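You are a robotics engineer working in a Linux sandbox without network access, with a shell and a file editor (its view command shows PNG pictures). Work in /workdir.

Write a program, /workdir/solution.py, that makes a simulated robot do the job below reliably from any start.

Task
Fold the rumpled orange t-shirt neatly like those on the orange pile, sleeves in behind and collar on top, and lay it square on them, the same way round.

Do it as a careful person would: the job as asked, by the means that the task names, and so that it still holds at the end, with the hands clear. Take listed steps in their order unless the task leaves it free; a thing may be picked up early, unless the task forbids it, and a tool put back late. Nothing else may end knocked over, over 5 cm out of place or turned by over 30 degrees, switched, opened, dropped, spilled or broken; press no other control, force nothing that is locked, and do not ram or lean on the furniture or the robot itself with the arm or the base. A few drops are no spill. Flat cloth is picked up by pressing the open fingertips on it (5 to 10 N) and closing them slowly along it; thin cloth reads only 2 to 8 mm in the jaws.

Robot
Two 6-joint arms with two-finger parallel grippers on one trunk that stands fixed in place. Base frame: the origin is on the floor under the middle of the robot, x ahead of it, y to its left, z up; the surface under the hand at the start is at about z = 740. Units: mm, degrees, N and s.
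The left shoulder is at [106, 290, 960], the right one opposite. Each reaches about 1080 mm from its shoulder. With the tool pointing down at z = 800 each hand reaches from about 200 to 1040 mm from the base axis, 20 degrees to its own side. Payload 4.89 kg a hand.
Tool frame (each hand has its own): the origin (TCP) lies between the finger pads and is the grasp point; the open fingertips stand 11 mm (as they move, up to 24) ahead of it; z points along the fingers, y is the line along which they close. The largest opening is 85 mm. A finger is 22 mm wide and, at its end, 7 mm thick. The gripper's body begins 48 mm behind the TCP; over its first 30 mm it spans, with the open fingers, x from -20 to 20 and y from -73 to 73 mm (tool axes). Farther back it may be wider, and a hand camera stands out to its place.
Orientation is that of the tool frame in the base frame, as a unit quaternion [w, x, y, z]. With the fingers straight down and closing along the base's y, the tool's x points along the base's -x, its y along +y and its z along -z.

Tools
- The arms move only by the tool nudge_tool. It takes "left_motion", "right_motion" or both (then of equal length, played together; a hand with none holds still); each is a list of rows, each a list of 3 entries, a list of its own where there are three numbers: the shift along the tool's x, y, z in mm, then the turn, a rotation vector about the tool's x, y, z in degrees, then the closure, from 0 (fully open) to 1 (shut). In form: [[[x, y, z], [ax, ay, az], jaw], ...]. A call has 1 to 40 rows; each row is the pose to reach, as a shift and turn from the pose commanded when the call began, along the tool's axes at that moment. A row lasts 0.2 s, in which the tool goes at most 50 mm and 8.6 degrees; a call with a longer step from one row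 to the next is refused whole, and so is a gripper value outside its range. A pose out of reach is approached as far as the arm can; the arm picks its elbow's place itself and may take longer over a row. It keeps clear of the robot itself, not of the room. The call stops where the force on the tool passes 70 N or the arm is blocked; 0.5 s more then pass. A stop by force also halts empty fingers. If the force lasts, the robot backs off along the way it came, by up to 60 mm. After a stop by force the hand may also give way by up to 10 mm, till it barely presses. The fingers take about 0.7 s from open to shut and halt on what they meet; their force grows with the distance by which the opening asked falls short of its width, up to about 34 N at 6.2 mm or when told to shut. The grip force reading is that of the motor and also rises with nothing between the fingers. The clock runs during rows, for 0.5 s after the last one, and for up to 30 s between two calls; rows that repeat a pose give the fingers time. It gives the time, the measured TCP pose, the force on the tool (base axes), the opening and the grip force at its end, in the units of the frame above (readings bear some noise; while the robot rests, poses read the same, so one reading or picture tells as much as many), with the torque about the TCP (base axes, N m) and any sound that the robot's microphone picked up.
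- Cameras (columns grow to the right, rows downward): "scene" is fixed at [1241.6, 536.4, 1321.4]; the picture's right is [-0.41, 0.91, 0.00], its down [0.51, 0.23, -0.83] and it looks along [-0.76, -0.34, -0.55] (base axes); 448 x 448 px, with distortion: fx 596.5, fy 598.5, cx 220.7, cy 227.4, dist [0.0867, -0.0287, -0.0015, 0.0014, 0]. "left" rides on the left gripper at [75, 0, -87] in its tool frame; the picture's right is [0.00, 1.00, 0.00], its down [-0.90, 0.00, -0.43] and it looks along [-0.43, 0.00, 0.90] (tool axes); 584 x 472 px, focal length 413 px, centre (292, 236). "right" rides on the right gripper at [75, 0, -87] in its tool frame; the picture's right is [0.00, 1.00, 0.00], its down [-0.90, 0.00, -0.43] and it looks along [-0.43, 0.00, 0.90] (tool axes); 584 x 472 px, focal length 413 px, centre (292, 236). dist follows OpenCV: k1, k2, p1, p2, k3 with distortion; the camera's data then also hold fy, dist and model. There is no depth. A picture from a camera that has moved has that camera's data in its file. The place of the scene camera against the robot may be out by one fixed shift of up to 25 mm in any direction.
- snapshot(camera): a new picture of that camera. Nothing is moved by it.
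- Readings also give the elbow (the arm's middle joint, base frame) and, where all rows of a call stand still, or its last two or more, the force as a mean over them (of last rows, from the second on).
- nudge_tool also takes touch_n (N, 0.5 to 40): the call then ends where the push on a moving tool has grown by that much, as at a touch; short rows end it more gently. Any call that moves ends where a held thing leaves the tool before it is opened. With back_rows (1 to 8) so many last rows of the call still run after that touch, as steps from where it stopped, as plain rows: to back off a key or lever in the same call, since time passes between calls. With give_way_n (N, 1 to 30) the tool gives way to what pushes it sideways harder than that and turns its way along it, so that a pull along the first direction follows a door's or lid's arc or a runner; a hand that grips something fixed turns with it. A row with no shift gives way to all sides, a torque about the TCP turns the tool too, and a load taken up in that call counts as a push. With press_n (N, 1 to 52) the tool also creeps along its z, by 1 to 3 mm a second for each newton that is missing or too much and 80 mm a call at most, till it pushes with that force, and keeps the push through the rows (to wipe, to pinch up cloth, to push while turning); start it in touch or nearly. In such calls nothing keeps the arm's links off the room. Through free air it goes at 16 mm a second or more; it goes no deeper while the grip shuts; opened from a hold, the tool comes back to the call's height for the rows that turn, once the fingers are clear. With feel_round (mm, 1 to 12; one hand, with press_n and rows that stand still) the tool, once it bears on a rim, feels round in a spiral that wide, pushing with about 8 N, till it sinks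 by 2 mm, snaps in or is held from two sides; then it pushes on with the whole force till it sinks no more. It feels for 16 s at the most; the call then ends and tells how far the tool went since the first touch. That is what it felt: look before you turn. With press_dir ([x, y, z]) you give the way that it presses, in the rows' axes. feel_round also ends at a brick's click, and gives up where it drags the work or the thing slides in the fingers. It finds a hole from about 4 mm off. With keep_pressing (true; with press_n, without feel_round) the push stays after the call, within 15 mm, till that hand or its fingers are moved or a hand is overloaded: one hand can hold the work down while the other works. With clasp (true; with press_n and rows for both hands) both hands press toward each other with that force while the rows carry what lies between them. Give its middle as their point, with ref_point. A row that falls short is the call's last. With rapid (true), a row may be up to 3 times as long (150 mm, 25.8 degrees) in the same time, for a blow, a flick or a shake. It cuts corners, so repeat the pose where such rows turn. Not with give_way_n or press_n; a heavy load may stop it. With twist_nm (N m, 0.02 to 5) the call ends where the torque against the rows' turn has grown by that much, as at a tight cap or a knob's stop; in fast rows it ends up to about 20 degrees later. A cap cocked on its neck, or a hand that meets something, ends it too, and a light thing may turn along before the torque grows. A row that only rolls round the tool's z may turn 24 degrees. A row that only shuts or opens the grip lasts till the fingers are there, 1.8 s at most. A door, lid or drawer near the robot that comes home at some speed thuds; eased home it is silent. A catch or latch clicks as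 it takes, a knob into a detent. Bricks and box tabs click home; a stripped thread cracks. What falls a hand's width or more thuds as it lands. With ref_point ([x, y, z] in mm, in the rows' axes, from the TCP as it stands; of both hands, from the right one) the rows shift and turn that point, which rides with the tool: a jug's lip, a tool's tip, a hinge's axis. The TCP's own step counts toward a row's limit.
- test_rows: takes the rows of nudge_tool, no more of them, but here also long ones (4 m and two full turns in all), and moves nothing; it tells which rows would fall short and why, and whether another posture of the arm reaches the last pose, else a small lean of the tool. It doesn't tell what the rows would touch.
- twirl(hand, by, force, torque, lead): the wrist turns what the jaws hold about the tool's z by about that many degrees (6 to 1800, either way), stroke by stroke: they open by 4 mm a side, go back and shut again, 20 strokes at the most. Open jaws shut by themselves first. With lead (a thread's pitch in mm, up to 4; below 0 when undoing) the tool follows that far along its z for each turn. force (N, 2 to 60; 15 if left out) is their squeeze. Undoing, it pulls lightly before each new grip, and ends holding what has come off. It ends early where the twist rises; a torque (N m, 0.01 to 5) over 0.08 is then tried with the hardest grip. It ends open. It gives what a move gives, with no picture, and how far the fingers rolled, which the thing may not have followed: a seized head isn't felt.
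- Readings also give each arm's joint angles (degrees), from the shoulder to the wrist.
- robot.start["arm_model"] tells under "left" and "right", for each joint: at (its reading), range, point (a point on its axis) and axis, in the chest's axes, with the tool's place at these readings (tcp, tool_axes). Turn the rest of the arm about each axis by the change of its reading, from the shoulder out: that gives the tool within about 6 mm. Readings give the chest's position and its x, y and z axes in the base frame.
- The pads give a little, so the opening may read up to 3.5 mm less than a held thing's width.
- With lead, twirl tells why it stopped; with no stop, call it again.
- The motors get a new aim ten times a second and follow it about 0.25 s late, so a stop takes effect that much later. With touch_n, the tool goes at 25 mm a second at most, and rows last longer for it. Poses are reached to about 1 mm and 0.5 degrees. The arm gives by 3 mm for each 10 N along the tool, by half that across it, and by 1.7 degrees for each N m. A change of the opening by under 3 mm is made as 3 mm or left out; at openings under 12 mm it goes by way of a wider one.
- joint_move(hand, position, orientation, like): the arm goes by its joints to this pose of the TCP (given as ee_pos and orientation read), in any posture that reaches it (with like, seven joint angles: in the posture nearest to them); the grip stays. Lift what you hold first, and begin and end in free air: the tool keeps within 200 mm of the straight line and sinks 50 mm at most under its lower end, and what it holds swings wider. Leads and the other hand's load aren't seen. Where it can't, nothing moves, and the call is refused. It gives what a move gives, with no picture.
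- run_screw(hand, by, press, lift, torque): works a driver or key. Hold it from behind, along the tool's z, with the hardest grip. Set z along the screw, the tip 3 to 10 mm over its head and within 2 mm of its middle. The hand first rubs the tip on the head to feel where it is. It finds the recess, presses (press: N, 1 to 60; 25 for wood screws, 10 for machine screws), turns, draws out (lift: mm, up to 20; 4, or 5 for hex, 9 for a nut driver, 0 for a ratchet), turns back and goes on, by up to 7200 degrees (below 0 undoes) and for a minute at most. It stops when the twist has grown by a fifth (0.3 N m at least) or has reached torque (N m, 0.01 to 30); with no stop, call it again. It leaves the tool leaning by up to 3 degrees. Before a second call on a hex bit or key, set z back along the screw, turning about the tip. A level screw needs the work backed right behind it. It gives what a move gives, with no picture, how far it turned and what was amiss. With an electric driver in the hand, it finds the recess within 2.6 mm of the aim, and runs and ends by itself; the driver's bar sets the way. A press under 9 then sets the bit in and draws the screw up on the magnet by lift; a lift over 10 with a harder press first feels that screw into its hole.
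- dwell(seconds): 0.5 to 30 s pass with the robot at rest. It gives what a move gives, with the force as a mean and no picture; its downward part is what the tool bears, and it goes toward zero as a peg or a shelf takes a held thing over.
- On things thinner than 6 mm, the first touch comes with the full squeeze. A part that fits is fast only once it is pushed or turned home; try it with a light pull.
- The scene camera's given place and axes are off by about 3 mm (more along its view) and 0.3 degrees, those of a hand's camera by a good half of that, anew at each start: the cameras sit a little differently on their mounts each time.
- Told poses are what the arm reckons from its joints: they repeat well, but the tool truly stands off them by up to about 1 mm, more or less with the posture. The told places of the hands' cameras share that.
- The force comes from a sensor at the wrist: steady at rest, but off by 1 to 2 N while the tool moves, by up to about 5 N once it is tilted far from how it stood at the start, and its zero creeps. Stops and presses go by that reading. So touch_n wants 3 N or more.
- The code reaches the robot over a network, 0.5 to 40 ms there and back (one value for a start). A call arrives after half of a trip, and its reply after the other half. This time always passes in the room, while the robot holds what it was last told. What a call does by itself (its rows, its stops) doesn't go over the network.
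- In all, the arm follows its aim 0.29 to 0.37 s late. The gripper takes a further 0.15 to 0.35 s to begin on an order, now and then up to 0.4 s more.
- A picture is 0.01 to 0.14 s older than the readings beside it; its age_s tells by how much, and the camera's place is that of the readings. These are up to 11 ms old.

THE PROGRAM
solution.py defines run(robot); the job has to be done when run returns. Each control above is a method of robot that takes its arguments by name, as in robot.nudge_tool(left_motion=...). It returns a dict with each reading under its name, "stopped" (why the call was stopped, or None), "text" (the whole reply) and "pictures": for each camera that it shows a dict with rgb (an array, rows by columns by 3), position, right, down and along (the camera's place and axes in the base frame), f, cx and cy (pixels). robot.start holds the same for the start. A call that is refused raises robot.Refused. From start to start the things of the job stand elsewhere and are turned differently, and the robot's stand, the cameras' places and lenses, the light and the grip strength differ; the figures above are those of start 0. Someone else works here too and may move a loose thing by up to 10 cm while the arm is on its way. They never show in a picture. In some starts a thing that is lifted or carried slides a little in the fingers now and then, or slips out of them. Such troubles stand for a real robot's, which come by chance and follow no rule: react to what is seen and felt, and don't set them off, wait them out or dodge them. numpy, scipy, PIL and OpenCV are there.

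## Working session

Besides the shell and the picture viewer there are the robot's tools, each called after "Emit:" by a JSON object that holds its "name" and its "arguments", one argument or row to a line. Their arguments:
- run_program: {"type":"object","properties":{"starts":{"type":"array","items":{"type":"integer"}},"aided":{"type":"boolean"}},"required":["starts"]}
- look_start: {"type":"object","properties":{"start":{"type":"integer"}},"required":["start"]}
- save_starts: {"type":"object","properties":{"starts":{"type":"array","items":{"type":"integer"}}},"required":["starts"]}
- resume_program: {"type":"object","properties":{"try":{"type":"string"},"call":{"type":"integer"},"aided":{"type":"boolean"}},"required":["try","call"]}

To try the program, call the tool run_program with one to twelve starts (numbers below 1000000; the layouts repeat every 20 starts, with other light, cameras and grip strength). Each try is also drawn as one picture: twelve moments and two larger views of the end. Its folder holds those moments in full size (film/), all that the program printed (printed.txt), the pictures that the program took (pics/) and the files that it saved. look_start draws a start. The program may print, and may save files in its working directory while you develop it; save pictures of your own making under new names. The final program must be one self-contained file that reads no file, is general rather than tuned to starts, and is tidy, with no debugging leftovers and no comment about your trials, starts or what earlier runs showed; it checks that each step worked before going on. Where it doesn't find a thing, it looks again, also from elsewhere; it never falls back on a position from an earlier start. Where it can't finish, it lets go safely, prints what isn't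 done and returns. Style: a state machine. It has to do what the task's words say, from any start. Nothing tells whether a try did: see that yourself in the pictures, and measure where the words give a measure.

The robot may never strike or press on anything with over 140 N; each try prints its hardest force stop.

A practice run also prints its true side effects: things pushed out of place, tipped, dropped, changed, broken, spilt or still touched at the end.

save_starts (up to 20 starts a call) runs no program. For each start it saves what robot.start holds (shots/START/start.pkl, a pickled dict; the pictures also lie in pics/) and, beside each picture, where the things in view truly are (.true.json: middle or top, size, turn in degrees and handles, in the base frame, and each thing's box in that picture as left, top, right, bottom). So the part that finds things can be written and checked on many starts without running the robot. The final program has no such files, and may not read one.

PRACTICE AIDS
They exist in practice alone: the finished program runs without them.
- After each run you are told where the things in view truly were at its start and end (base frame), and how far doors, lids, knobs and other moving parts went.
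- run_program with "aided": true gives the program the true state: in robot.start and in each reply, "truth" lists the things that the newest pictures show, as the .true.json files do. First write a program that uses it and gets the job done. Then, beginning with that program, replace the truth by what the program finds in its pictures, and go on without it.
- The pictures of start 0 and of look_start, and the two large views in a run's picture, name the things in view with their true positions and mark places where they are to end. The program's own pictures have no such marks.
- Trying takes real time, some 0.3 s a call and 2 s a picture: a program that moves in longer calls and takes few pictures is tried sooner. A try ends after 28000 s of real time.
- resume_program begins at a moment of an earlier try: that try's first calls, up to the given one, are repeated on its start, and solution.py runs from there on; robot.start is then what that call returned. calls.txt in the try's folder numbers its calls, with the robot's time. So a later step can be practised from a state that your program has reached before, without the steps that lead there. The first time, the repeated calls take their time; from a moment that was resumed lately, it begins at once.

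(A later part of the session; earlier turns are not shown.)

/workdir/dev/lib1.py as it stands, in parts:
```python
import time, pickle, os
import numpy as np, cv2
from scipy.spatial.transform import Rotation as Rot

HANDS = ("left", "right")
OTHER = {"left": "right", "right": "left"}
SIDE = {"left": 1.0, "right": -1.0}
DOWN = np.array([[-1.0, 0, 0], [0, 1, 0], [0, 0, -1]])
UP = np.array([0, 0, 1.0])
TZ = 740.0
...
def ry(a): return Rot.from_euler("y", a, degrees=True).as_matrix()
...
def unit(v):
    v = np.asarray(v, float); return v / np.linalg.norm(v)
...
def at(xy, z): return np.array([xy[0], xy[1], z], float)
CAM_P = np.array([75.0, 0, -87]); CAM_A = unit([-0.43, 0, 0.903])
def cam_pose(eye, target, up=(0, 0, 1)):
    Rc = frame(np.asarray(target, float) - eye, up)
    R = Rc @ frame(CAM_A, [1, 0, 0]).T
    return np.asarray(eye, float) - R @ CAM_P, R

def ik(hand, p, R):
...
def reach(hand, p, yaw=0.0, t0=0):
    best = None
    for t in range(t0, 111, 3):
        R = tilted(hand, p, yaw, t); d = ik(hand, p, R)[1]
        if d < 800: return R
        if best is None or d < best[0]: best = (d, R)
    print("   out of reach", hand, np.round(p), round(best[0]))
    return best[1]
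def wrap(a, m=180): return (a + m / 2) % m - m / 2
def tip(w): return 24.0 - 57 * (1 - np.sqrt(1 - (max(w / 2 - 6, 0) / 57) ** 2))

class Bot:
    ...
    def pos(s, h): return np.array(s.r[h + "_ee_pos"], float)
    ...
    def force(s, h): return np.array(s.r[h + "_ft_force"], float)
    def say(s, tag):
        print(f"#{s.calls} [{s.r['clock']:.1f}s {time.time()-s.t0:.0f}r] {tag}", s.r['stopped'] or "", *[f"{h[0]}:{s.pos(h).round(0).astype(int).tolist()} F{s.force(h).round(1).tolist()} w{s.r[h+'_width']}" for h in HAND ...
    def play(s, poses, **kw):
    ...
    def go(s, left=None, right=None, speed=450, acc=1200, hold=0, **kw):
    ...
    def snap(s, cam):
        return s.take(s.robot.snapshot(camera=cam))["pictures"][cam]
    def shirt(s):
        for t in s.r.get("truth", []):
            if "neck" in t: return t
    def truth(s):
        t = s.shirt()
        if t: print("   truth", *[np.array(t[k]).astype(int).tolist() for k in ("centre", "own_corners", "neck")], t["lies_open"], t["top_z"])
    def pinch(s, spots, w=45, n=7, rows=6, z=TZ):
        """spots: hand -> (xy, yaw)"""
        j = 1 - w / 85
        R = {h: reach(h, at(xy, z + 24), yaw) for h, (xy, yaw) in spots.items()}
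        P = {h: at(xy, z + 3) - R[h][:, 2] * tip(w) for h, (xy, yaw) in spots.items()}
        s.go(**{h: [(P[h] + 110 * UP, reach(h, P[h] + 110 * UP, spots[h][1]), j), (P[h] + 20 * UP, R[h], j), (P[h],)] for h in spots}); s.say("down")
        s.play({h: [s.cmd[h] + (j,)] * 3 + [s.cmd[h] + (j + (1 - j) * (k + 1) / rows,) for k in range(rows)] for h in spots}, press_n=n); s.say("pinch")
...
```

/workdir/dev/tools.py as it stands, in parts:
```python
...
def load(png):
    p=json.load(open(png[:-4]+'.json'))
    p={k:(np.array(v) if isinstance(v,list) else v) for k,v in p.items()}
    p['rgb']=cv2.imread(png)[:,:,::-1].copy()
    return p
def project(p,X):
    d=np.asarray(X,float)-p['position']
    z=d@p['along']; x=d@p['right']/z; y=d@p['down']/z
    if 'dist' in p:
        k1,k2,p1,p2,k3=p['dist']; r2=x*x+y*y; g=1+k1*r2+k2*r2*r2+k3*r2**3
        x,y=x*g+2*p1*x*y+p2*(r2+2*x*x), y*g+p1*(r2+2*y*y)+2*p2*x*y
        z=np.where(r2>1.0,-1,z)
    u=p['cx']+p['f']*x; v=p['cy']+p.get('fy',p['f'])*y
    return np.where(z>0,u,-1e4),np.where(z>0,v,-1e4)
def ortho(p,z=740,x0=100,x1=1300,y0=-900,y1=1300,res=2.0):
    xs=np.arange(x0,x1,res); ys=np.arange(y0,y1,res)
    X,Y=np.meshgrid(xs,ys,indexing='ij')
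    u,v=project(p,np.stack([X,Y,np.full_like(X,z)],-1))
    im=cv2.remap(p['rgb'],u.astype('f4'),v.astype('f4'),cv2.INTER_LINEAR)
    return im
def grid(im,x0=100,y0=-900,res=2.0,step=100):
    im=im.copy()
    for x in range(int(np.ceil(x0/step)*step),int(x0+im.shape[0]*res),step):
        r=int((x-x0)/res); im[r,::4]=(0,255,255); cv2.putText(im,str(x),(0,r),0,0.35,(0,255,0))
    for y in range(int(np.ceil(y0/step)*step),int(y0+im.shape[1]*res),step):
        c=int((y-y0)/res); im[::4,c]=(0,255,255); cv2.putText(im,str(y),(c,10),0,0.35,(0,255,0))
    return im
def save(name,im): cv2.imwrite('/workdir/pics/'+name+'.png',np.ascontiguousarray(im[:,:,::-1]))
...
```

View /workdir/pics/s.png

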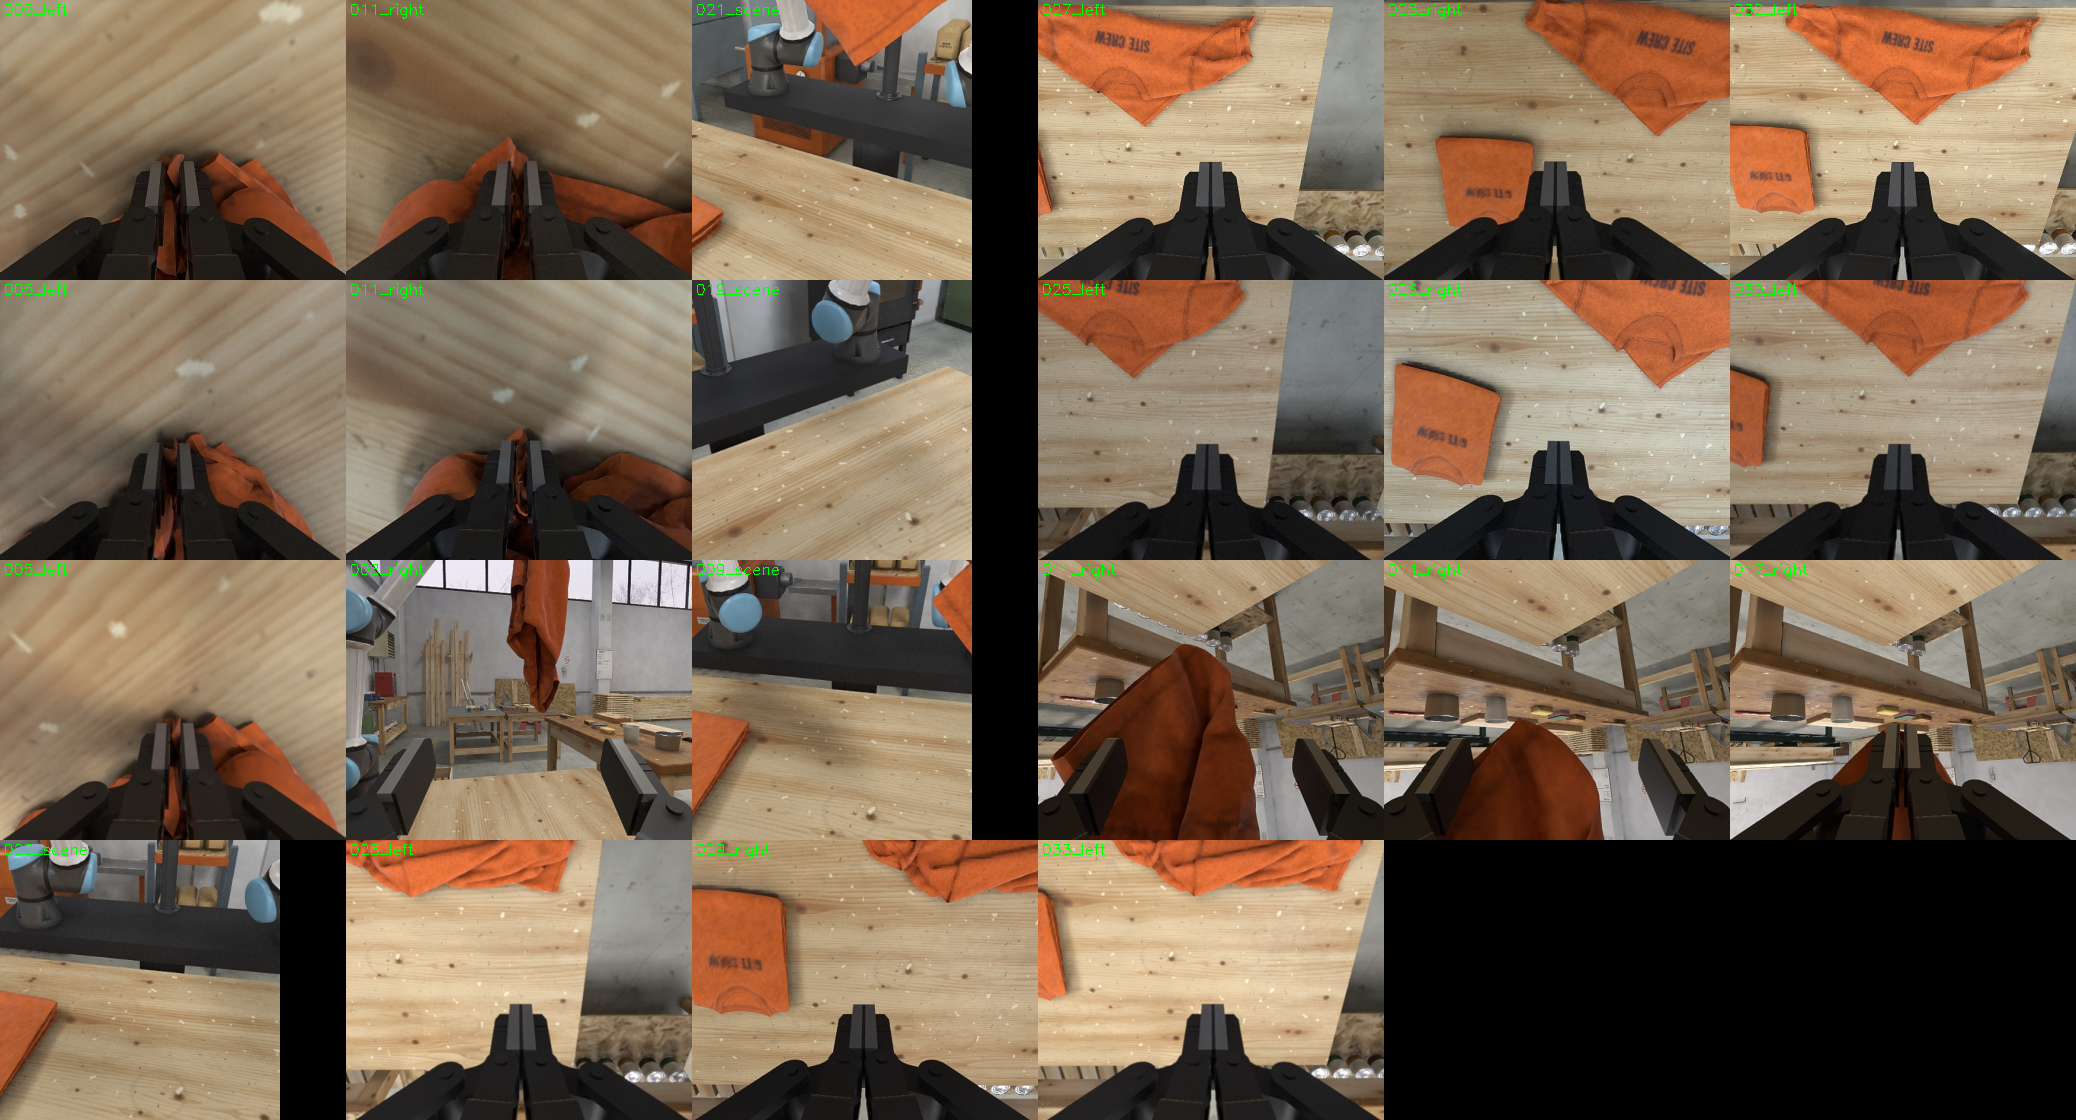

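```bash
cd /workdir/dev; python3 -c "
from tools import *
kw=dict(x0=250,x1=750,y0=-200,y1=700,res=0.7)
a=grid(ortho(load('/workdir/runs/006_start1/pics/032_left.png'),z=745,**kw),250,-200,0.7)
ims=[cv2.imread(f)[:,:,::-1] for f in sorted(glob.glob('/workdir/runs/006_start17/pics/*right.png'))[1:3]]
b=np.hstack(ims); b=cv2.copyMakeBorder(b,0,0,0,a.shape[1]-b.shape[1],0)
save('o',np.vstack([a,b]))"
```

```text
(no output)
```

View /workdir/pics/o.png

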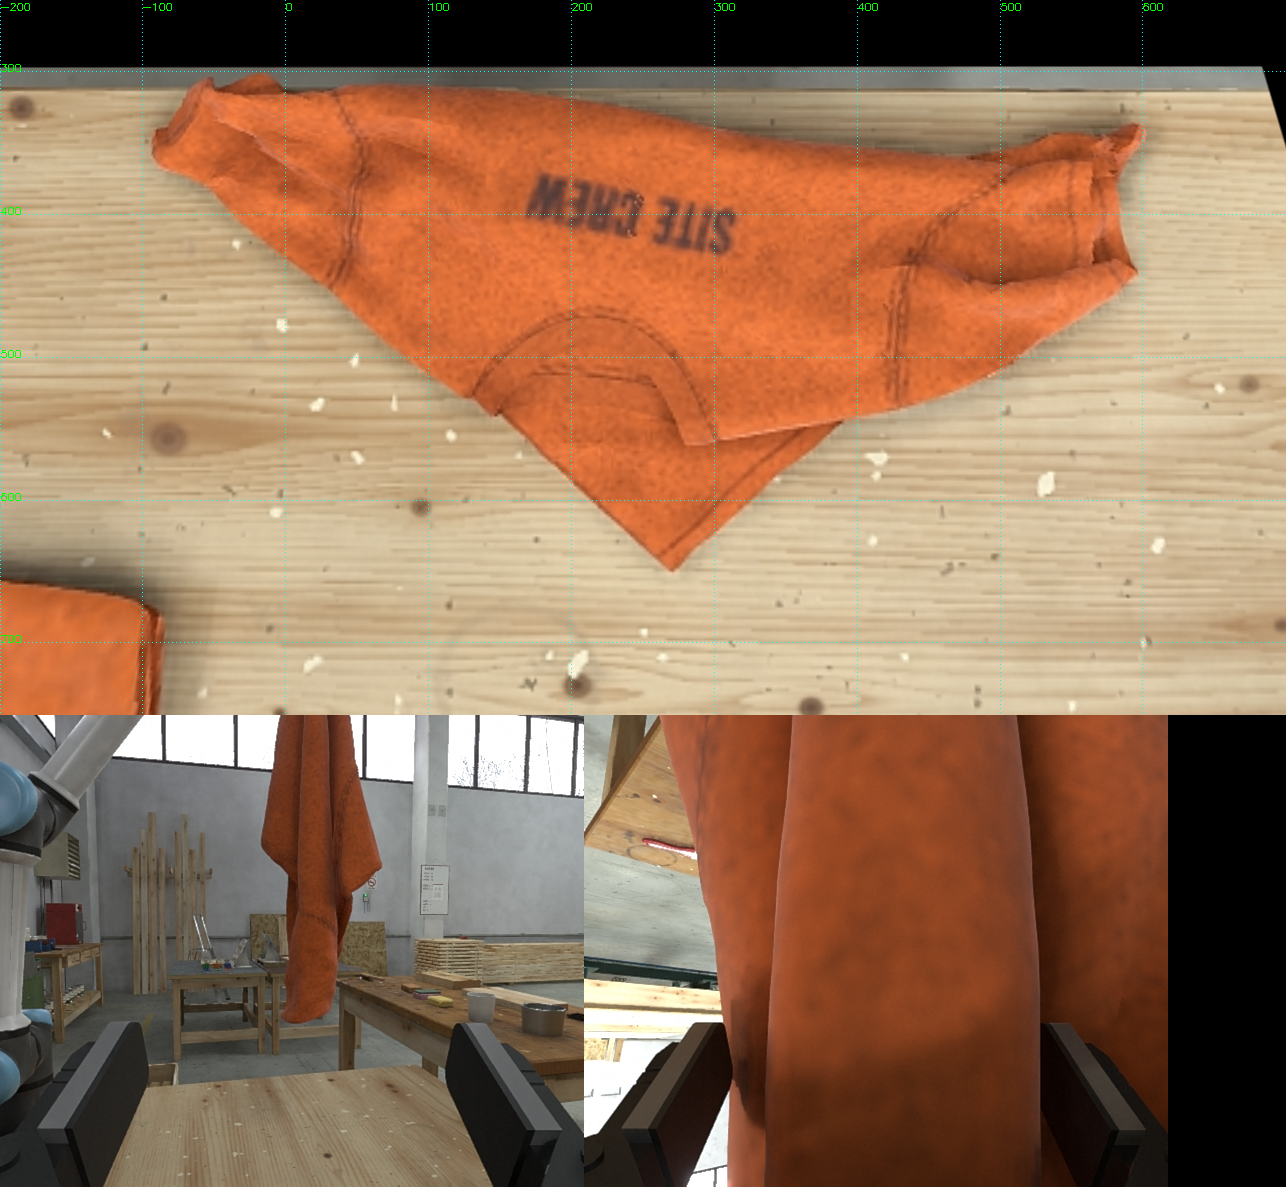

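```bash
cd /workdir; python3 - <<'EOF'
s=open('dev/lib1.py').read()
s=s.replace('import time, pickle, os\n','import time, pickle, os\n_log=open("log.txt","w") if __name__!="lib1" else None\n_print=print\ndef print(*a,**k): _print(*a,file=_log,flush=True)\n')
i=s.index('    def pinch(s')
s=s[:i]+'''    def pinch(s, spots, w=35, n=7, z=TZ + 5, over=90):
        """spots: hand -> (xy, yaw)"""
        j = 1 - w / 85
        R = {h: reach(h, at(xy, z + 24), yaw) for h, (xy, yaw) in spots.items()}
        P = {h: at(xy, z + 2) - R[h][:, 2] * tip(w) for h, (xy, yaw) in spots.items()}
        s.go(**{h: (P[h] + over * UP, reach(h, P[h] + over * UP, spots[h][1]), j) for h in spots}, speed=600)
        for h in spots: s.snap(h)
        s.go(**{h: (P[h], R[h], j) for h in spots}, speed=200); s.say("down")
        s.shut(spots, n)
    def shut(s, hands, n=7, rows=4):
        L = {}
        for h in hands:
            j = s.jaw[h]; p, R = s.cmd[h]
            js = [j] * 2 + [j + (1 - j) * (k + 1) / rows for k in range(rows)] + [1, 1]
            L[h] = [(p + R[:, 0] * 0.3 * (k % 2), R, v) for k, v in enumerate(js)]
        s.play(L, **({"press_n": n} if n else {})); s.say("pinch")
    def release(s, hands, away=None, w=40, up=80):
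        L = {}
        for h in hands:
            p, R = s.cmd[h]; j = 1 - w / 85
            a = np.zeros(3) if away is None else np.array(away[h], float)
            L[h] = [(p + UP * 0.5 * k, R, j) for k in range(1, 5)] + [(p + UP * (2 + up * f) + a * f, R, j) for f in (0.15, 0.5, 1)]
        s.play(L); s.say("released")
    def held(s, *hands):
        for h in hands:
            if s.r[h + "_width"] < 0.8: raise RuntimeError("lost " + h)
    def view(s, h, x, y, lean=10, zmax=1350):
        R = ry(lean) @ DOWN
        while True:
            for z in range(zmax, 1080, -20):
                p = np.array([x, y, z]) - R @ CAM_P * [1, 1, 0]
                if ik(h, p, R)[1] < 800: return p, R, 0
            y += 30 * np.sign(420 * SIDE[h] - y); x -= 10
    def survey(s, tag, yc, xs=(400, 640), dy=200):
        pics = []
        if min(s.pos(h)[2] for h in HANDS) < 950: s.go(**{h: (at(s.cmd[h][0], max(s.cmd[h][0][2], 950)), reach(h, at(s.cmd[h][0], max(s.cmd[h][0][2], 950)))) for h in HANDS}, speed=600)
        for x in xs:
            s.go(**{h: s.view(h, x, yc + SIDE[h] * dy) for h in HANDS}, speed=650, hold=1)
            pics += [s.snap(h) for h in HANDS]
        pickle.dump((pics, s.shirt()), open(f"survey_{tag}.pkl", "wb")); s.say("survey " + tag); s.truth()
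        return pics
    def via(s, paths, yaw, **kw):
        r = s.go(**{h: [(p, reach(h, p, yaw[h])) for p in P] for h, P in paths.items()}, **kw)
        return r
'''
open('dev/lib1.py','w').write(s)
EOF
cat > dev/e3.py <<'EOF'
def ang(u): return np.degrees(np.arctan2(u[1], u[0]))
def stretch(b, d0, dmax, lim=1.2, step=24):
    u = unit(b.cmd["left"][0] - b.cmd["right"][0])
    T = lambda: (b.force("right") - b.force("left")) @ u / 2
    f0 = T(); d = d0
    while d < dmax:
        d += step
        b.go(**{h: (b.cmd[h][0] + SIDE[h] * u * step / 2,) for h in HANDS})
        print("   d", round(d), "T", round(T() - f0, 1))
        if T() - f0 > lim: break
    return d

def run(robot):
    b = Bot(robot)
    try: job(b)
    except RuntimeError as e: _print("abort", e); b.say("abort")
    _print("sim", b.r["clock"], "real", round(time.time() - b.t0))

def job(b):
    c = np.array(b.shirt()["centre"])
    lane = {548: 0, 549: 1, 614: 2, 628: 3, 719: 4, 737: 5}[int(c[0])]
    xe = [210, 210, 260, 260, 360, 210][lane]
    y0 = [-150, -160, -210, -235, -90, -250][lane]
    pile = [t for t in b.r["truth"] if "yaw" in t][0]
    OC = lambda: np.array(b.shirt()["own_corners"])
    b.survey("heap", c[1], xs=(c[0] - 200, c[0]), dy=180)
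    u = unit(c[:2] - OC()[0, :2]); yl = wrap(ang(u))
    b.go(right=([450, -400, 1100], DOWN))
    b.pinch({"left": (OC()[0, :2] + 13 * u, yl)}, w=28); b.held("left")
    xl = max(xe + 200, 480)
    yt = y0 + 130
    p = b.pos("left")
    b.via({"left": [at(p, 900), [xl, yt + 60, 1250], [xl, yt, 1540]]}, {"left": yl}, speed=450, hold=2); b.say("hang"); b.held("left"); b.truth()
    b.via({"left": [[xl, yt + 30, 1440], [xl, yt + 250, 1220], [xl, yt + 560, 900]]}, {"left": yl}, speed=400); b.say("line"); b.truth()
    b.go(right=b.view("right", xl - 100, yt, zmax=1200), speed=600); pickle.dump(([b.snap("right")], b.shirt()), open("survey_tail.pkl", "wb"))
    oc = OC(); k = int(np.argmin(oc[:, 1])); print("tail is", k)
    b.pinch({"right": (oc[k, :2] + [0, 20], 0)}, w=40); b.held("right")
    d = np.linalg.norm(b.pos("left") - b.pos("right")); print("dist", d)
    yc = y0 + 400; yaw = {"left": yl, "right": 0}
    xf = max(xe, 260) + 60
    def both(pts, d, yc): return {h: [[x, yc + SIDE[h] * d / 2, z] for x, z in pts] for h in HANDS}
    b.via(both([(xl, 1000), (xf + 480, 1270)], d - 30, yc), yaw, speed=400); b.say("lifted"); b.held(*HANDS)
    d = stretch(b, d - 30, 800) - 15
    b.via(both([(xf + 480, 1190), (xf + 300, 960), (xf + 120, 810), (xf + 20, 775)], d, yc), yaw, speed=350); b.say("laid"); b.held(*HANDS)
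    b.release(HANDS)
    b.survey("diag", yc)
    # shoulders from the truth
    oc = OC()[:, :2]; N = np.array(b.shirt()["neck"][:2]); down = unit((oc[2] + oc[3]) / 2 - N)
    sh = sorted([N + 0.5 * (oc[k] - N) - 5 * down for k in (2, 3)], key=lambda q: -q[1])
    ya = wrap(ang(down) + 90)
    b.pinch({"left": (sh[0], ya), "right": (sh[1], ya)}, w=40); b.held(*HANDS)
    d = np.linalg.norm(sh[0] - sh[1]); print("shoulder dist", d, "yaw", ya)
    turn = wrap(90 - ang(sh[0] - sh[1]), 360); y1 = ya + turn
    if abs(y1) > 130: y1 = np.sign(y1) * 130
    yc = y0 + 390; yaw = {"left": y1, "right": y1}
    xs = max(xe + 50, 330)
    up = {h: (at(b.pos(h), 950), reach(h, at(b.pos(h), 950), ya)) for h in HANDS}
    b.go(**{h: [up[h], ([xs + 500, yc + SIDE[h] * (d - 15) / 2, 1430], reach(h, [xs + 500, yc + SIDE[h] * (d - 15) / 2, 1430], y1))] for h in HANDS}, speed=400, hold=2); b.say("by shoulders"); b.held(*HANDS); b.truth(); b.snap("scene")
    if lane % 2 == 0:
        b.via(both([(xs + 600, 1370), (xs + 580, 1290), (xs + 350, 1000), (xs + 130, 810), (xs, 775)], d - 5, yc), yaw, speed=350)
    else:
        b.via(both([(xs + 300, 1400)], d - 5, yc), yaw, speed=400)
        b.via(both([(xs + 600, 1330), (xs + 560, 1050), (xs + 350, 860), (xs + 130, 790), (xs, 775)], d - 5, yc), yaw, speed=700, acc=3000)
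    b.say("laid"); b.held(*HANDS)
    b.release(HANDS)
    b.survey("flat", yc, xs=(xs + 50, xs + 350))
    oc = OC()[:, :2]; N = np.array(b.shirt()["neck"][:2]); hm = (oc[0] + oc[1]) / 2
    U = unit(hm - N); V = np.array([-U[1], U[0]]); a = ang(U)
    loc = lambda q: np.array([(q - N) @ U, (q - N) @ V]); wor = lambda s, t: N + s * U + t * V
    print("local", [loc(q).round().tolist() for q in oc])
    hem = dict(zip(HANDS, sorted([loc(q) for q in oc[:2]], key=lambda q: -q[1])))
    slv = dict(zip(HANDS, sorted([loc(q) for q in oc[2:]], key=lambda q: -q[1])))
    def arc(s0, v0, v1, zend=780, k=0.42):
        return [at(wor(s0, v0 + (v1 - v0) * (1 - np.cos(t)) / 2), 770 + (zend - 770) * t / np.pi + abs(v1 - v0) * k * np.sin(t)) for t in np.linspace(0, np.pi, 7)[1:]]
    for h in HANDS:
        s0, v0 = slv[h] + [30, -SIDE[h] * 45]
        b.pinch({h: (wor(s0, v0), a)}, w=40); b.held(h)
        b.via({h: arc(s0, v0, SIDE[h] * 300 - v0, 785)}, {h: a}, speed=250); b.say("sleeve")
        b.release([h], up=120)
        b.go(**{h: b.view(h, 450, yc + SIDE[h] * 200)}, speed=650); b.snap(h)
    ve = [70, 70, 40, 40, 55, 10][lane]
    sp = {h: hem[h] + [-25, -SIDE[h] * 15] for h in HANDS}
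    for h in HANDS:
        b.pinch({h: (wor(*sp[h]), a)}, w=40); b.held(h)
        b.via({h: arc(sp[h][0], sp[h][1], SIDE[h] * (ve + 10), 780)}, {h: a}, speed=200); b.say("hem")
        b.release([h], up=120)
        b.go(**{h: b.view(h, 600, yc + SIDE[h] * 200)}, speed=650); b.snap(h)
    b.survey("strip", yc, xs=(xs + 50, xs + 350))
    # half fold
    if lane % 2 == 0: s0, v0, ya = 25, 115, wrap(a + 90); w = 55
    else: s0, v0, ya = 45, 130, a; w = 55
    b.pinch({h: (wor(s0, SIDE[h] * v0), ya) for h in HANDS}, w=w, z=TZ + 10); b.held(*HANDS)
    ell = 372 - s0
    prof = [(s0 + 10, 830), (s0 + 120, 870), (s0 + 450, 880), (s0 + 2 * ell - 90, 850), (s0 + 2 * ell - 20, 800)] if lane < 2 else [(s0 - 30, 900), (s0 + 60, 1070), (s0 + 230, 1060), (s0 + 2 * ell - 200, 880), (s0 + 2 * ell - 130, 800)]
    b.via({h: [at(wor(s, SIDE[h] * v0), z) for s, z in prof] for h in HANDS}, {h: ya for h in HANDS}, speed=250); b.say("half"); b.held(*HANDS)
    b.release(HANDS, up=100)
    b.survey("half", yc, xs=(600, 800), dy=170)
    p, R = cam_pose([700, y0 - 150, 900], [750, yc, 760]); b.go(right=(p, R)); b.snap("right")
EOF
cat dev/lib1.py dev/e3.py > solution.py; python3 -c "import ast;ast.parse(open('solution.py').read())"
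```

```text
(no output)
```

Emit:
{"name": "run_program", "arguments": {
  "starts": [6,10,13,17,19,18],
  "aided": true
}}

```text
start 6: the program crashed; ended at 99 s after 55 calls; force stops 0; side effects: crew tee is still touched; picture: runs/007_start6/film.png
truly, at the start (base frame, mm): orange t-shirt middle [548.0, 1.0, 781.0], its own corners (two of the hem, then the upper outer ends) [[429.0, 81.0, 742.0], [553.0, 19.0, 741.0], [443.0, -49.0, 743.0], [503.0, 97.0, 741.0]], the middle of its top edge [680.0, -46.0, 749.0], 13% lying open; folded orange t-shirt middle [755.0, -335.0, 769.0], turned -103.0 degrees; folded orange t-shirt middle [768.0, -342.0, 749.0], turned -106.0 degrees
truly, at the end (base frame, mm): orange t-shirt middle [557.0, 218.0, 750.0], its own corners (two of the hem, then the upper outer ends) [[800.0, 401.0, 742.0], [865.0, 134.0, 746.0], [472.0, 18.0, 748.0], [469.0, 427.0, 741.0]], the middle of its top edge [392.0, 234.0, 747.0], 59% lying open; folded orange t-shirt middle [755.0, -335.0, 769.0], turned -103.0 degrees
Traceback (most recent call last):
  File "solution.py", line 182, in run
    try: job(b)
         ~~~^^^
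  File "solution.py", line 246, in job
    b.release([h], up=120)
    ~~~~~~~~~^^^^^^^^^^^^^
  File "solution.py", line 146, in release
    s.play(L); s.say("released")
    ~~~~~~^^^
  File "solution.py", line 84, in play
    r = s.take(s.robot.nudge_tool(**args, **kw))
               ~~~~~~~~~~~~~~~~~~^^^^^^^^^^^^^^
Refused: row 7 steps farther than a row can; nothing moved

start 10: the program crashed; ended at 97 s after 59 calls; force stops 0; side effects: crew tee is still touched; picture: runs/007_start10/film.png
truly, at the start (base frame, mm): orange t-shirt middle [549.0, -15.0, 781.0], its own corners (two of the hem, then the upper outer ends) [[433.0, 67.0, 742.0], [555.0, 2.0, 741.0], [444.0, -63.0, 743.0], [507.0, 81.0, 741.0]], the middle of its top edge [680.0, -67.0, 749.0], 13% lying open; folded orange t-shirt middle [701.0, -354.0, 769.0], turned -107.0 degrees; folded orange t-shirt middle [713.0, -357.0, 749.0], turned -110.0 degrees
truly, at the end (base frame, mm): orange t-shirt middle [548.0, 207.0, 750.0], its own corners (two of the hem, then the upper outer ends) [[646.0, 447.0, 742.0], [671.0, 75.0, 741.0], [411.0, 38.0, 741.0], [489.0, 342.0, 769.0]], the middle of its top edge [301.0, 226.0, 742.0], 57% lying open
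Traceback (most recent call last):
  File "solution.py", line 182, in run
    try: job(b)
         ~~~^^^
  File "solution.py", line 246, in job
    b.release([h], up=120)
    ~~~~~~~~~^^^^^^^^^^^^^
  File "solution.py", line 146, in release
    s.play(L); s.say("released")
    ~~~~~~^^^
  File "solution.py", line 84, in play
    r = s.take(s.robot.nudge_tool(**args, **kw))
               ~~~~~~~~~~~~~~~~~~^^^^^^^^^^^^^^
Refused: row 7 steps farther than a row can; nothing moved

start 13: the program crashed; ended at 83 s after 55 calls; force stops 0; side effects: crew tee is still touched; picture: runs/007_start13/film.png
truly, at the start (base frame, mm): orange t-shirt middle [614.0, -75.0, 781.0], its own corners (two of the hem, then the upper outer ends) [[501.0, 12.0, 742.0], [621.0, -58.0, 741.0], [507.0, -119.0, 743.0], [576.0, 22.0, 741.0]], the middle of its top edge [743.0, -132.0, 749.0], 13% lying open; folded orange t-shirt middle [592.0, -372.0, 769.0], turned -95.0 degrees; folded orange t-shirt middle [608.0, -386.0, 749.0], turned -97.0 degrees
truly, at the end (base frame, mm): orange t-shirt middle [554.0, 163.0, 751.0], its own corners (two of the hem, then the upper outer ends) [[775.0, 402.0, 742.0], [845.0, 34.0, 742.0], [427.0, -32.0, 744.0], [426.0, 321.0, 752.0]], the middle of its top edge [388.0, 169.0, 746.0], 55% lying open
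Traceback (most recent call last):
  File "solution.py", line 182, in run
    try: job(b)
         ~~~^^^
  File "solution.py", line 246, in job
    b.release([h], up=120)
    ~~~~~~~~~^^^^^^^^^^^^^
  File "solution.py", line 146, in release
    s.play(L); s.say("released")
    ~~~~~~^^^
  File "solution.py", line 84, in play
    r = s.take(s.robot.nudge_tool(**args, **kw))
               ~~~~~~~~~~~~~~~~~~^^^^^^^^^^^^^^
Refused: row 7 steps farther than a row can; nothing moved

start 17: the program crashed; ended at 97 s after 59 calls; force stops 0; side effects: crew tee is still touched; picture: runs/007_start17/film.png
truly, at the start (base frame, mm): orange t-shirt middle [628.0, -61.0, 781.0], its own corners (two of the hem, then the upper outer ends) [[521.0, 33.0, 742.0], [636.0, -45.0, 741.0], [519.0, -98.0, 743.0], [596.0, 39.0, 741.0]], the middle of its top edge [753.0, -125.0, 749.0], 13% lying open; folded orange t-shirt middle [545.0, -388.0, 769.0], turned -93.0 degrees; folded orange t-shirt middle [562.0, -400.0, 749.0], turned -96.0 degrees
truly, at the end (base frame, mm): orange t-shirt middle [546.0, 132.0, 749.0], its own corners (two of the hem, then the upper outer ends) [[668.0, 414.0, 742.0], [636.0, -53.0, 750.0], [435.0, -46.0, 747.0], [508.0, 238.0, 765.0]], the middle of its top edge [316.0, 145.0, 765.0], 55% lying open
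Traceback (most recent call last):
  File "solution.py", line 182, in run
    try: job(b)
         ~~~^^^
  File "solution.py", line 246, in job
    b.release([h], up=120)
    ~~~~~~~~~^^^^^^^^^^^^^
  File "solution.py", line 146, in release
    s.play(L); s.say("released")
    ~~~~~~^^^
  File "solution.py", line 84, in play
    r = s.take(s.robot.nudge_tool(**args, **kw))
               ~~~~~~~~~~~~~~~~~~^^^^^^^^^^^^^^
Refused: row 7 steps farther than a row can; nothing moved

start 19: the program crashed; ended at 80 s after 55 calls; force stops 0; side effects: crew tee is still touched; picture: runs/007_start19/film.png
truly, at the start (base frame, mm): orange t-shirt middle [719.0, -8.0, 781.0], its own corners (two of the hem, then the upper outer ends) [[600.0, 72.0, 742.0], [724.0, 10.0, 741.0], [615.0, -58.0, 743.0], [674.0, 87.0, 741.0]], the middle of its top edge [851.0, -55.0, 749.0], 13% lying open; folded orange t-shirt middle [711.0, -283.0, 769.0], turned -72.0 degrees; folded orange t-shirt middle [726.0, -286.0, 749.0], turned -75.0 degrees
truly, at the end (base frame, mm): orange t-shirt middle [958.0, 248.0, 763.0], its own corners (two of the hem, then the upper outer ends) [[903.0, 463.0, 742.0], [888.0, 123.0, 741.0], [924.0, 60.0, 748.0], [972.0, 508.0, 746.0]], the middle of its top edge [1002.0, 248.0, 742.0], 26% lying open; folded orange t-shirt middle [711.0, -283.0, 769.0], turned -72.0 degrees; folded orange t-shirt middle [726.0, -286.0, 749.0], turned -75.0 degrees
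Traceback (most recent call last):
  File "solution.py", line 182, in run
    try: job(b)
         ~~~^^^
  File "solution.py", line 246, in job
    b.release([h], up=120)
    ~~~~~~~~~^^^^^^^^^^^^^
  File "solution.py", line 146, in release
    s.play(L); s.say("released")
    ~~~~~~^^^
  File "solution.py", line 84, in play
    r = s.take(s.robot.nudge_tool(**args, **kw))
               ~~~~~~~~~~~~~~~~~~^^^^^^^^^^^^^^
Refused: row 7 steps farther than a row can; nothing moved

start 18: the program crashed; ended at 90 s after 58 calls; force stops 0; side effects: crew tee is still touched; picture: runs/007_start18/film.png
truly, at the start (base frame, mm): orange t-shirt middle [737.0, -140.0, 781.0], its own corners (two of the hem, then the upper outer ends) [[627.0, -50.0, 742.0], [744.0, -123.0, 741.0], [629.0, -180.0, 743.0], [702.0, -42.0, 741.0]], the middle of its top edge [864.0, -200.0, 749.0], 13% lying open; folded orange t-shirt middle [642.0, -439.0, 769.0], turned -105.0 degrees; folded orange t-shirt middle [654.0, -444.0, 749.0], turned -108.0 degrees
truly, at the end (base frame, mm): orange t-shirt middle [547.0, 155.0, 749.0], its own corners (two of the hem, then the upper outer ends) [[620.0, 377.0, 742.0], [604.0, 8.0, 741.0], [469.0, -151.0, 742.0], [494.0, 320.0, 741.0]], the middle of its top edge [324.0, 172.0, 761.0], 57% lying open
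Traceback (most recent call last):
  File "solution.py", line 182, in run
    try: job(b)
         ~~~^^^
  File "solution.py", line 246, in job
    b.release([h], up=120)
    ~~~~~~~~~^^^^^^^^^^^^^
  File "solution.py", line 146, in release
    s.play(L); s.say("released")
    ~~~~~~^^^
  File "solution.py", line 84, in play
    r = s.take(s.robot.nudge_tool(**args, **kw))
               ~~~~~~~~~~~~~~~~~~^^^^^^^^^^^^^^
Refused: row 7 steps farther than a row can; nothing moved
```

```bash
cd /workdir/dev; cat >> tools.py <<'EOF'
FING=np.zeros((472,584),'u1')
for P in ([(0,380),(100,280),(155,280),(165,360),(120,472),(0,472)],):
    P=np.array(P); cv2.fillPoly(FING,[P],1); cv2.fillPoly(FING,[np.c_[584-P[:,0],P[:,1]]],1)
def mosaic(pics,z=745,x0=150,x1=1150,y0=-400,y1=700,res=2.0):
    xs=np.arange(x0,x1,res); ys=np.arange(y0,y1,res)
    X,Y=np.meshgrid(xs,ys,indexing='ij'); G=np.stack([X,Y,np.full_like(X,z)],-1)
    best=np.full(X.shape,1e9); im=np.zeros(X.shape+(3,),'u1')
    for p in pics:
        u,v=project(p,G); u=u.astype('f4'); v=v.astype('f4')
        ok=cv2.remap(1-FING,u,v,cv2.INTER_NEAREST)>0
        d=np.hypot(X-p['position'][0],Y-p['position'][1])/(p['position'][2]-z)
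        m=ok&(d<best); best[m]=d[m]; im[m]=cv2.remap(p['rgb'],u,v,cv2.INTER_LINEAR)[m]
    return im
def surveys(name,runs,tags,cols=3,marks=True,**kw):
    T=[]; k=dict(x0=150,x1=1150,y0=-400,y1=700,res=2.0); k.update(kw)
    for tag in tags:
        for r in runs:
            f=f'/workdir/runs/{r}/survey_{tag}.pkl'
            if os.path.exists(f):
                pics,t=pickle.load(open(f,'rb')); im=mosaic(pics,**k)
                if t and marks:
                    for i,q in enumerate(t['own_corners']+[t['neck']]):
                        cv2.putText(im,str(i),(int((q[1]-k['y0'])/k['res'])-4,int((q[0]-k['x0'])/k['res'])+4),0,0.45,(0,255,255),1)
            else: im=mosaic([],**k)
            cv2.putText(im,r+' '+tag,(30,25),0,0.5,(255,255,0),1); T.append(grid(im,k['x0'],k['y0'],k['res'],200))
    while len(T)%cols: T.append(T[0]*0)
    save(name,np.vstack([np.hstack(T[i:i+cols]) for i in range(0,len(T),cols)]))
EOF
python3 -c "
from tools import *
R=['007_start%d'%s for s in (6,10,13,17,19,18)]
surveys('o',R,['diag','flat'],x1=1100,y0=-300,res=1.8)"; cut -c1-150 ../runs/007_start6/log.txt; grep -h -E "shoulder|local|stopped|!" ../runs/007_start19/log.txt | cut -c1-200
```

```text
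#6 [4.0s 9r] survey heap  l:[606, 181, 1309] F[-0.6, -0.7, -0.2] w85.3 r:[606, -179, 1289] F[-0.1, 0.0, -0.3] w85.3
   truth [548, 1, 781] [[429, 81, 742], [553, 19, 741], [443, -49, 743], [503, 97, 741]] [680, -46, 749] 0.13 881.0
#10 [9.5s 23r] down  l:[440, 74, 770] F[-0.8, 0.5, 0.1] w27.9 r:[450, -400, 1100] F[0.1, 0.0, 0.2] w85.3
#11 [12.7s 70r] pinch  l:[440, 73, 767] F[-0.9, -1.0, 7.5] w2.3 r:[450, -400, 1100] F[0.3, 0.1, -0.1] w85.3
#12 [16.0s 124r] hang  l:[483, -23, 1537] F[0.0, -0.1, -0.1] w2.1 r:[450, -400, 1100] F[0.1, 0.3, -0.1] w85.3
   truth [512, -56, 1065] [[485, -29, 1508], [596, -58, 1072], [464, -120, 741], [588, -52, 980]] [528, -31, 819] 0.07 1532.0
#13 [19.5s 181r] line  l:[478, 540, 899] F[-0.3, -0.5, 0.1] w2.1 r:[450, -400, 1100] F[0.0, 0.0, -0.1] w85.3
   truth [504, 137, 769] [[468, 548, 873], [543, 269, 741], [487, -129, 745], [515, 76, 744]] [512, -12, 742] 0.27 885.0
tail is 2
#18 [24.7s 267r] down  l:[479, 540, 899] F[-0.5, -0.9, -0.3] w2.1 r:[488, -109, 771] F[-0.2, -0.3, 5.6] w39.9
#19 [33.1s 435r] pinch  l:[479, 540, 899] F[-0.4, -0.9, -0.5] w2.1 r:[488, -109, 770] F[-0.2, 1.8, 7.1] w2.7
dist 661.1647525390325
#20 [35.8s 490r] lifted  l:[800, 565, 1268] F[-0.9, -0.3, -0.8] w2.3 r:[799, -64, 1266] F[0.2, 0.3, -0.6] w2.7
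   d 655 T 0.7
   d 679 T 0.8
   d 703 T 0.8
   d 727 T 2.2
#25 [42.6s 591r] laid  l:[338, 606, 776] F[0.1, -1.3, -0.3] w2.1 r:[339, -106, 773] F[0.5, 0.6, 0.9] w2.7
#26 [45.3s 629r] released  l:[338, 605, 857] F[-0.4, -0.6, -0.5] w39.9 r:[338, -106, 854] F[-0.4, 0.4, 0.0] w39.9
#33 [51.3s 642r] survey diag  l:[699, 449, 1248] F[-0.4, -0.5, -0.2] w83.6 r:[688, 21, 1086] F[-0.3, 0.3, -0.3] w84.0
   truth [498, 185, 745] [[322, 590, 743], [610, 248, 741], [341, -120, 754], [804, 335, 744]] [685, -12, 742] 0.69 768.0
#37 [56.4s 666r] down  l:[748, 159, 766] F[-0.3, -0.3, 0.2] w36.8 r:[516, -70, 766] F[-0.5, 0.0, -0.2] w39.3
#38 [64.8s 876r] pinch  l:[748, 159, 766] F[0.1, -0.1, 6.4] w2.3 r:[516, -70, 767] F[0.3, -0.1, 6.9] w3.6
shoulder dist 324.57433663184156 yaw 43.271772349501475
#39 [68.3s 993r] by shoulders  l:[830, 394, 1426] F[-0.8, 0.0, 0.5] w2.3 r:[834, 85, 1424] F[1.2, -0.7, -0.8] w3.6
   truth [844, 225, 1168] [[815, 403, 797], [867, 146, 842], [864, 53, 1234], [798, 406, 1254]] [880, 232, 1342] 0.11 1432.0
   out of reach right [ 930.   80. 1370.] 811
#41 [72.4s 1149r] laid  l:[331, 400, 772] F[0.3, -1.1, 0.6] w2.3 r:[329, 80, 774] F[1.6, 0.2, 3.4] w3.1
#42 [75.2s 1179r] released  l:[331, 400, 855] F[-0.4, -0.7, -0.4] w40.3 r:[330, 79, 855] F[0.2, 0.2, -0.2] w40.3
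#49 [81.5s 1197r] survey flat  l:[740, 439, 1207] F[-0.5, 0.1, -0.5] w85.3 r:[720, -21, 1085] F[-0.5, 0.5, -0.5] w85.3
   truth [557, 218, 750] [[800, 401, 742], [865, 134, 746], [472, 18, 748], [468, 433, 741]] [391, 232, 746] 0.59 786.0
local [[421.0, 136.0], [465.0, -136.0], [64.0, -220.0], [93.0, 194.0]]
#52 [85.8s 1209r] down  l:[503, 391, 768] F[-0.6, -0.6, 3.4] w39.3 r:[720, -21, 1086] F[-0.3, 0.0, -0.2] w85.3
#53 [98.3s 1374r] pinch  l:[503, 391, 767] F[-1.9, -0.2, 7.0] w3.1 r:[720, -21, 1085] F[0.0, 0.1, -0.2] w85.3
#54 [99.3s 1390r] sleeve  l:[501, 392, 782] F[-1.4, -0.3, -0.8] w3.1 r:[720, -21, 1085] F[0.1, 0.1, -0.1] w85.3
shoulder dist 324.31042228087585 yaw 42.69857126800491
   ! right hand out of reach, approached as far as the arm can row 11 (row 11: joint 3 at its end (1 is at the shoulder); short by 19.0 mm and 3.0 degrees)
#40 [62.6s 806r] by shoulders  l:[909, 445, 1409] F[-0.9, -2.5, -0.5] w2.9 r:[891, 133, 1392] F[1.2, 1.4, 0.8] w4.1
   ! right hand out of reach, approached as far as the arm can row 1 (row 1: joint 3 at its end (1 is at the shoulder); short by 21.0 mm and 1.0 degrees)
   ! right hand out of reach, approached as far as the arm can row 5 (row 5: joint 3 at its end (1 is at the shoulder); short by 11.0 mm and 0.0 degrees)
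local [[212.0, -128.0], [1.0, 128.0], [-56.0, 181.0], [172.0, -187.0]]
```

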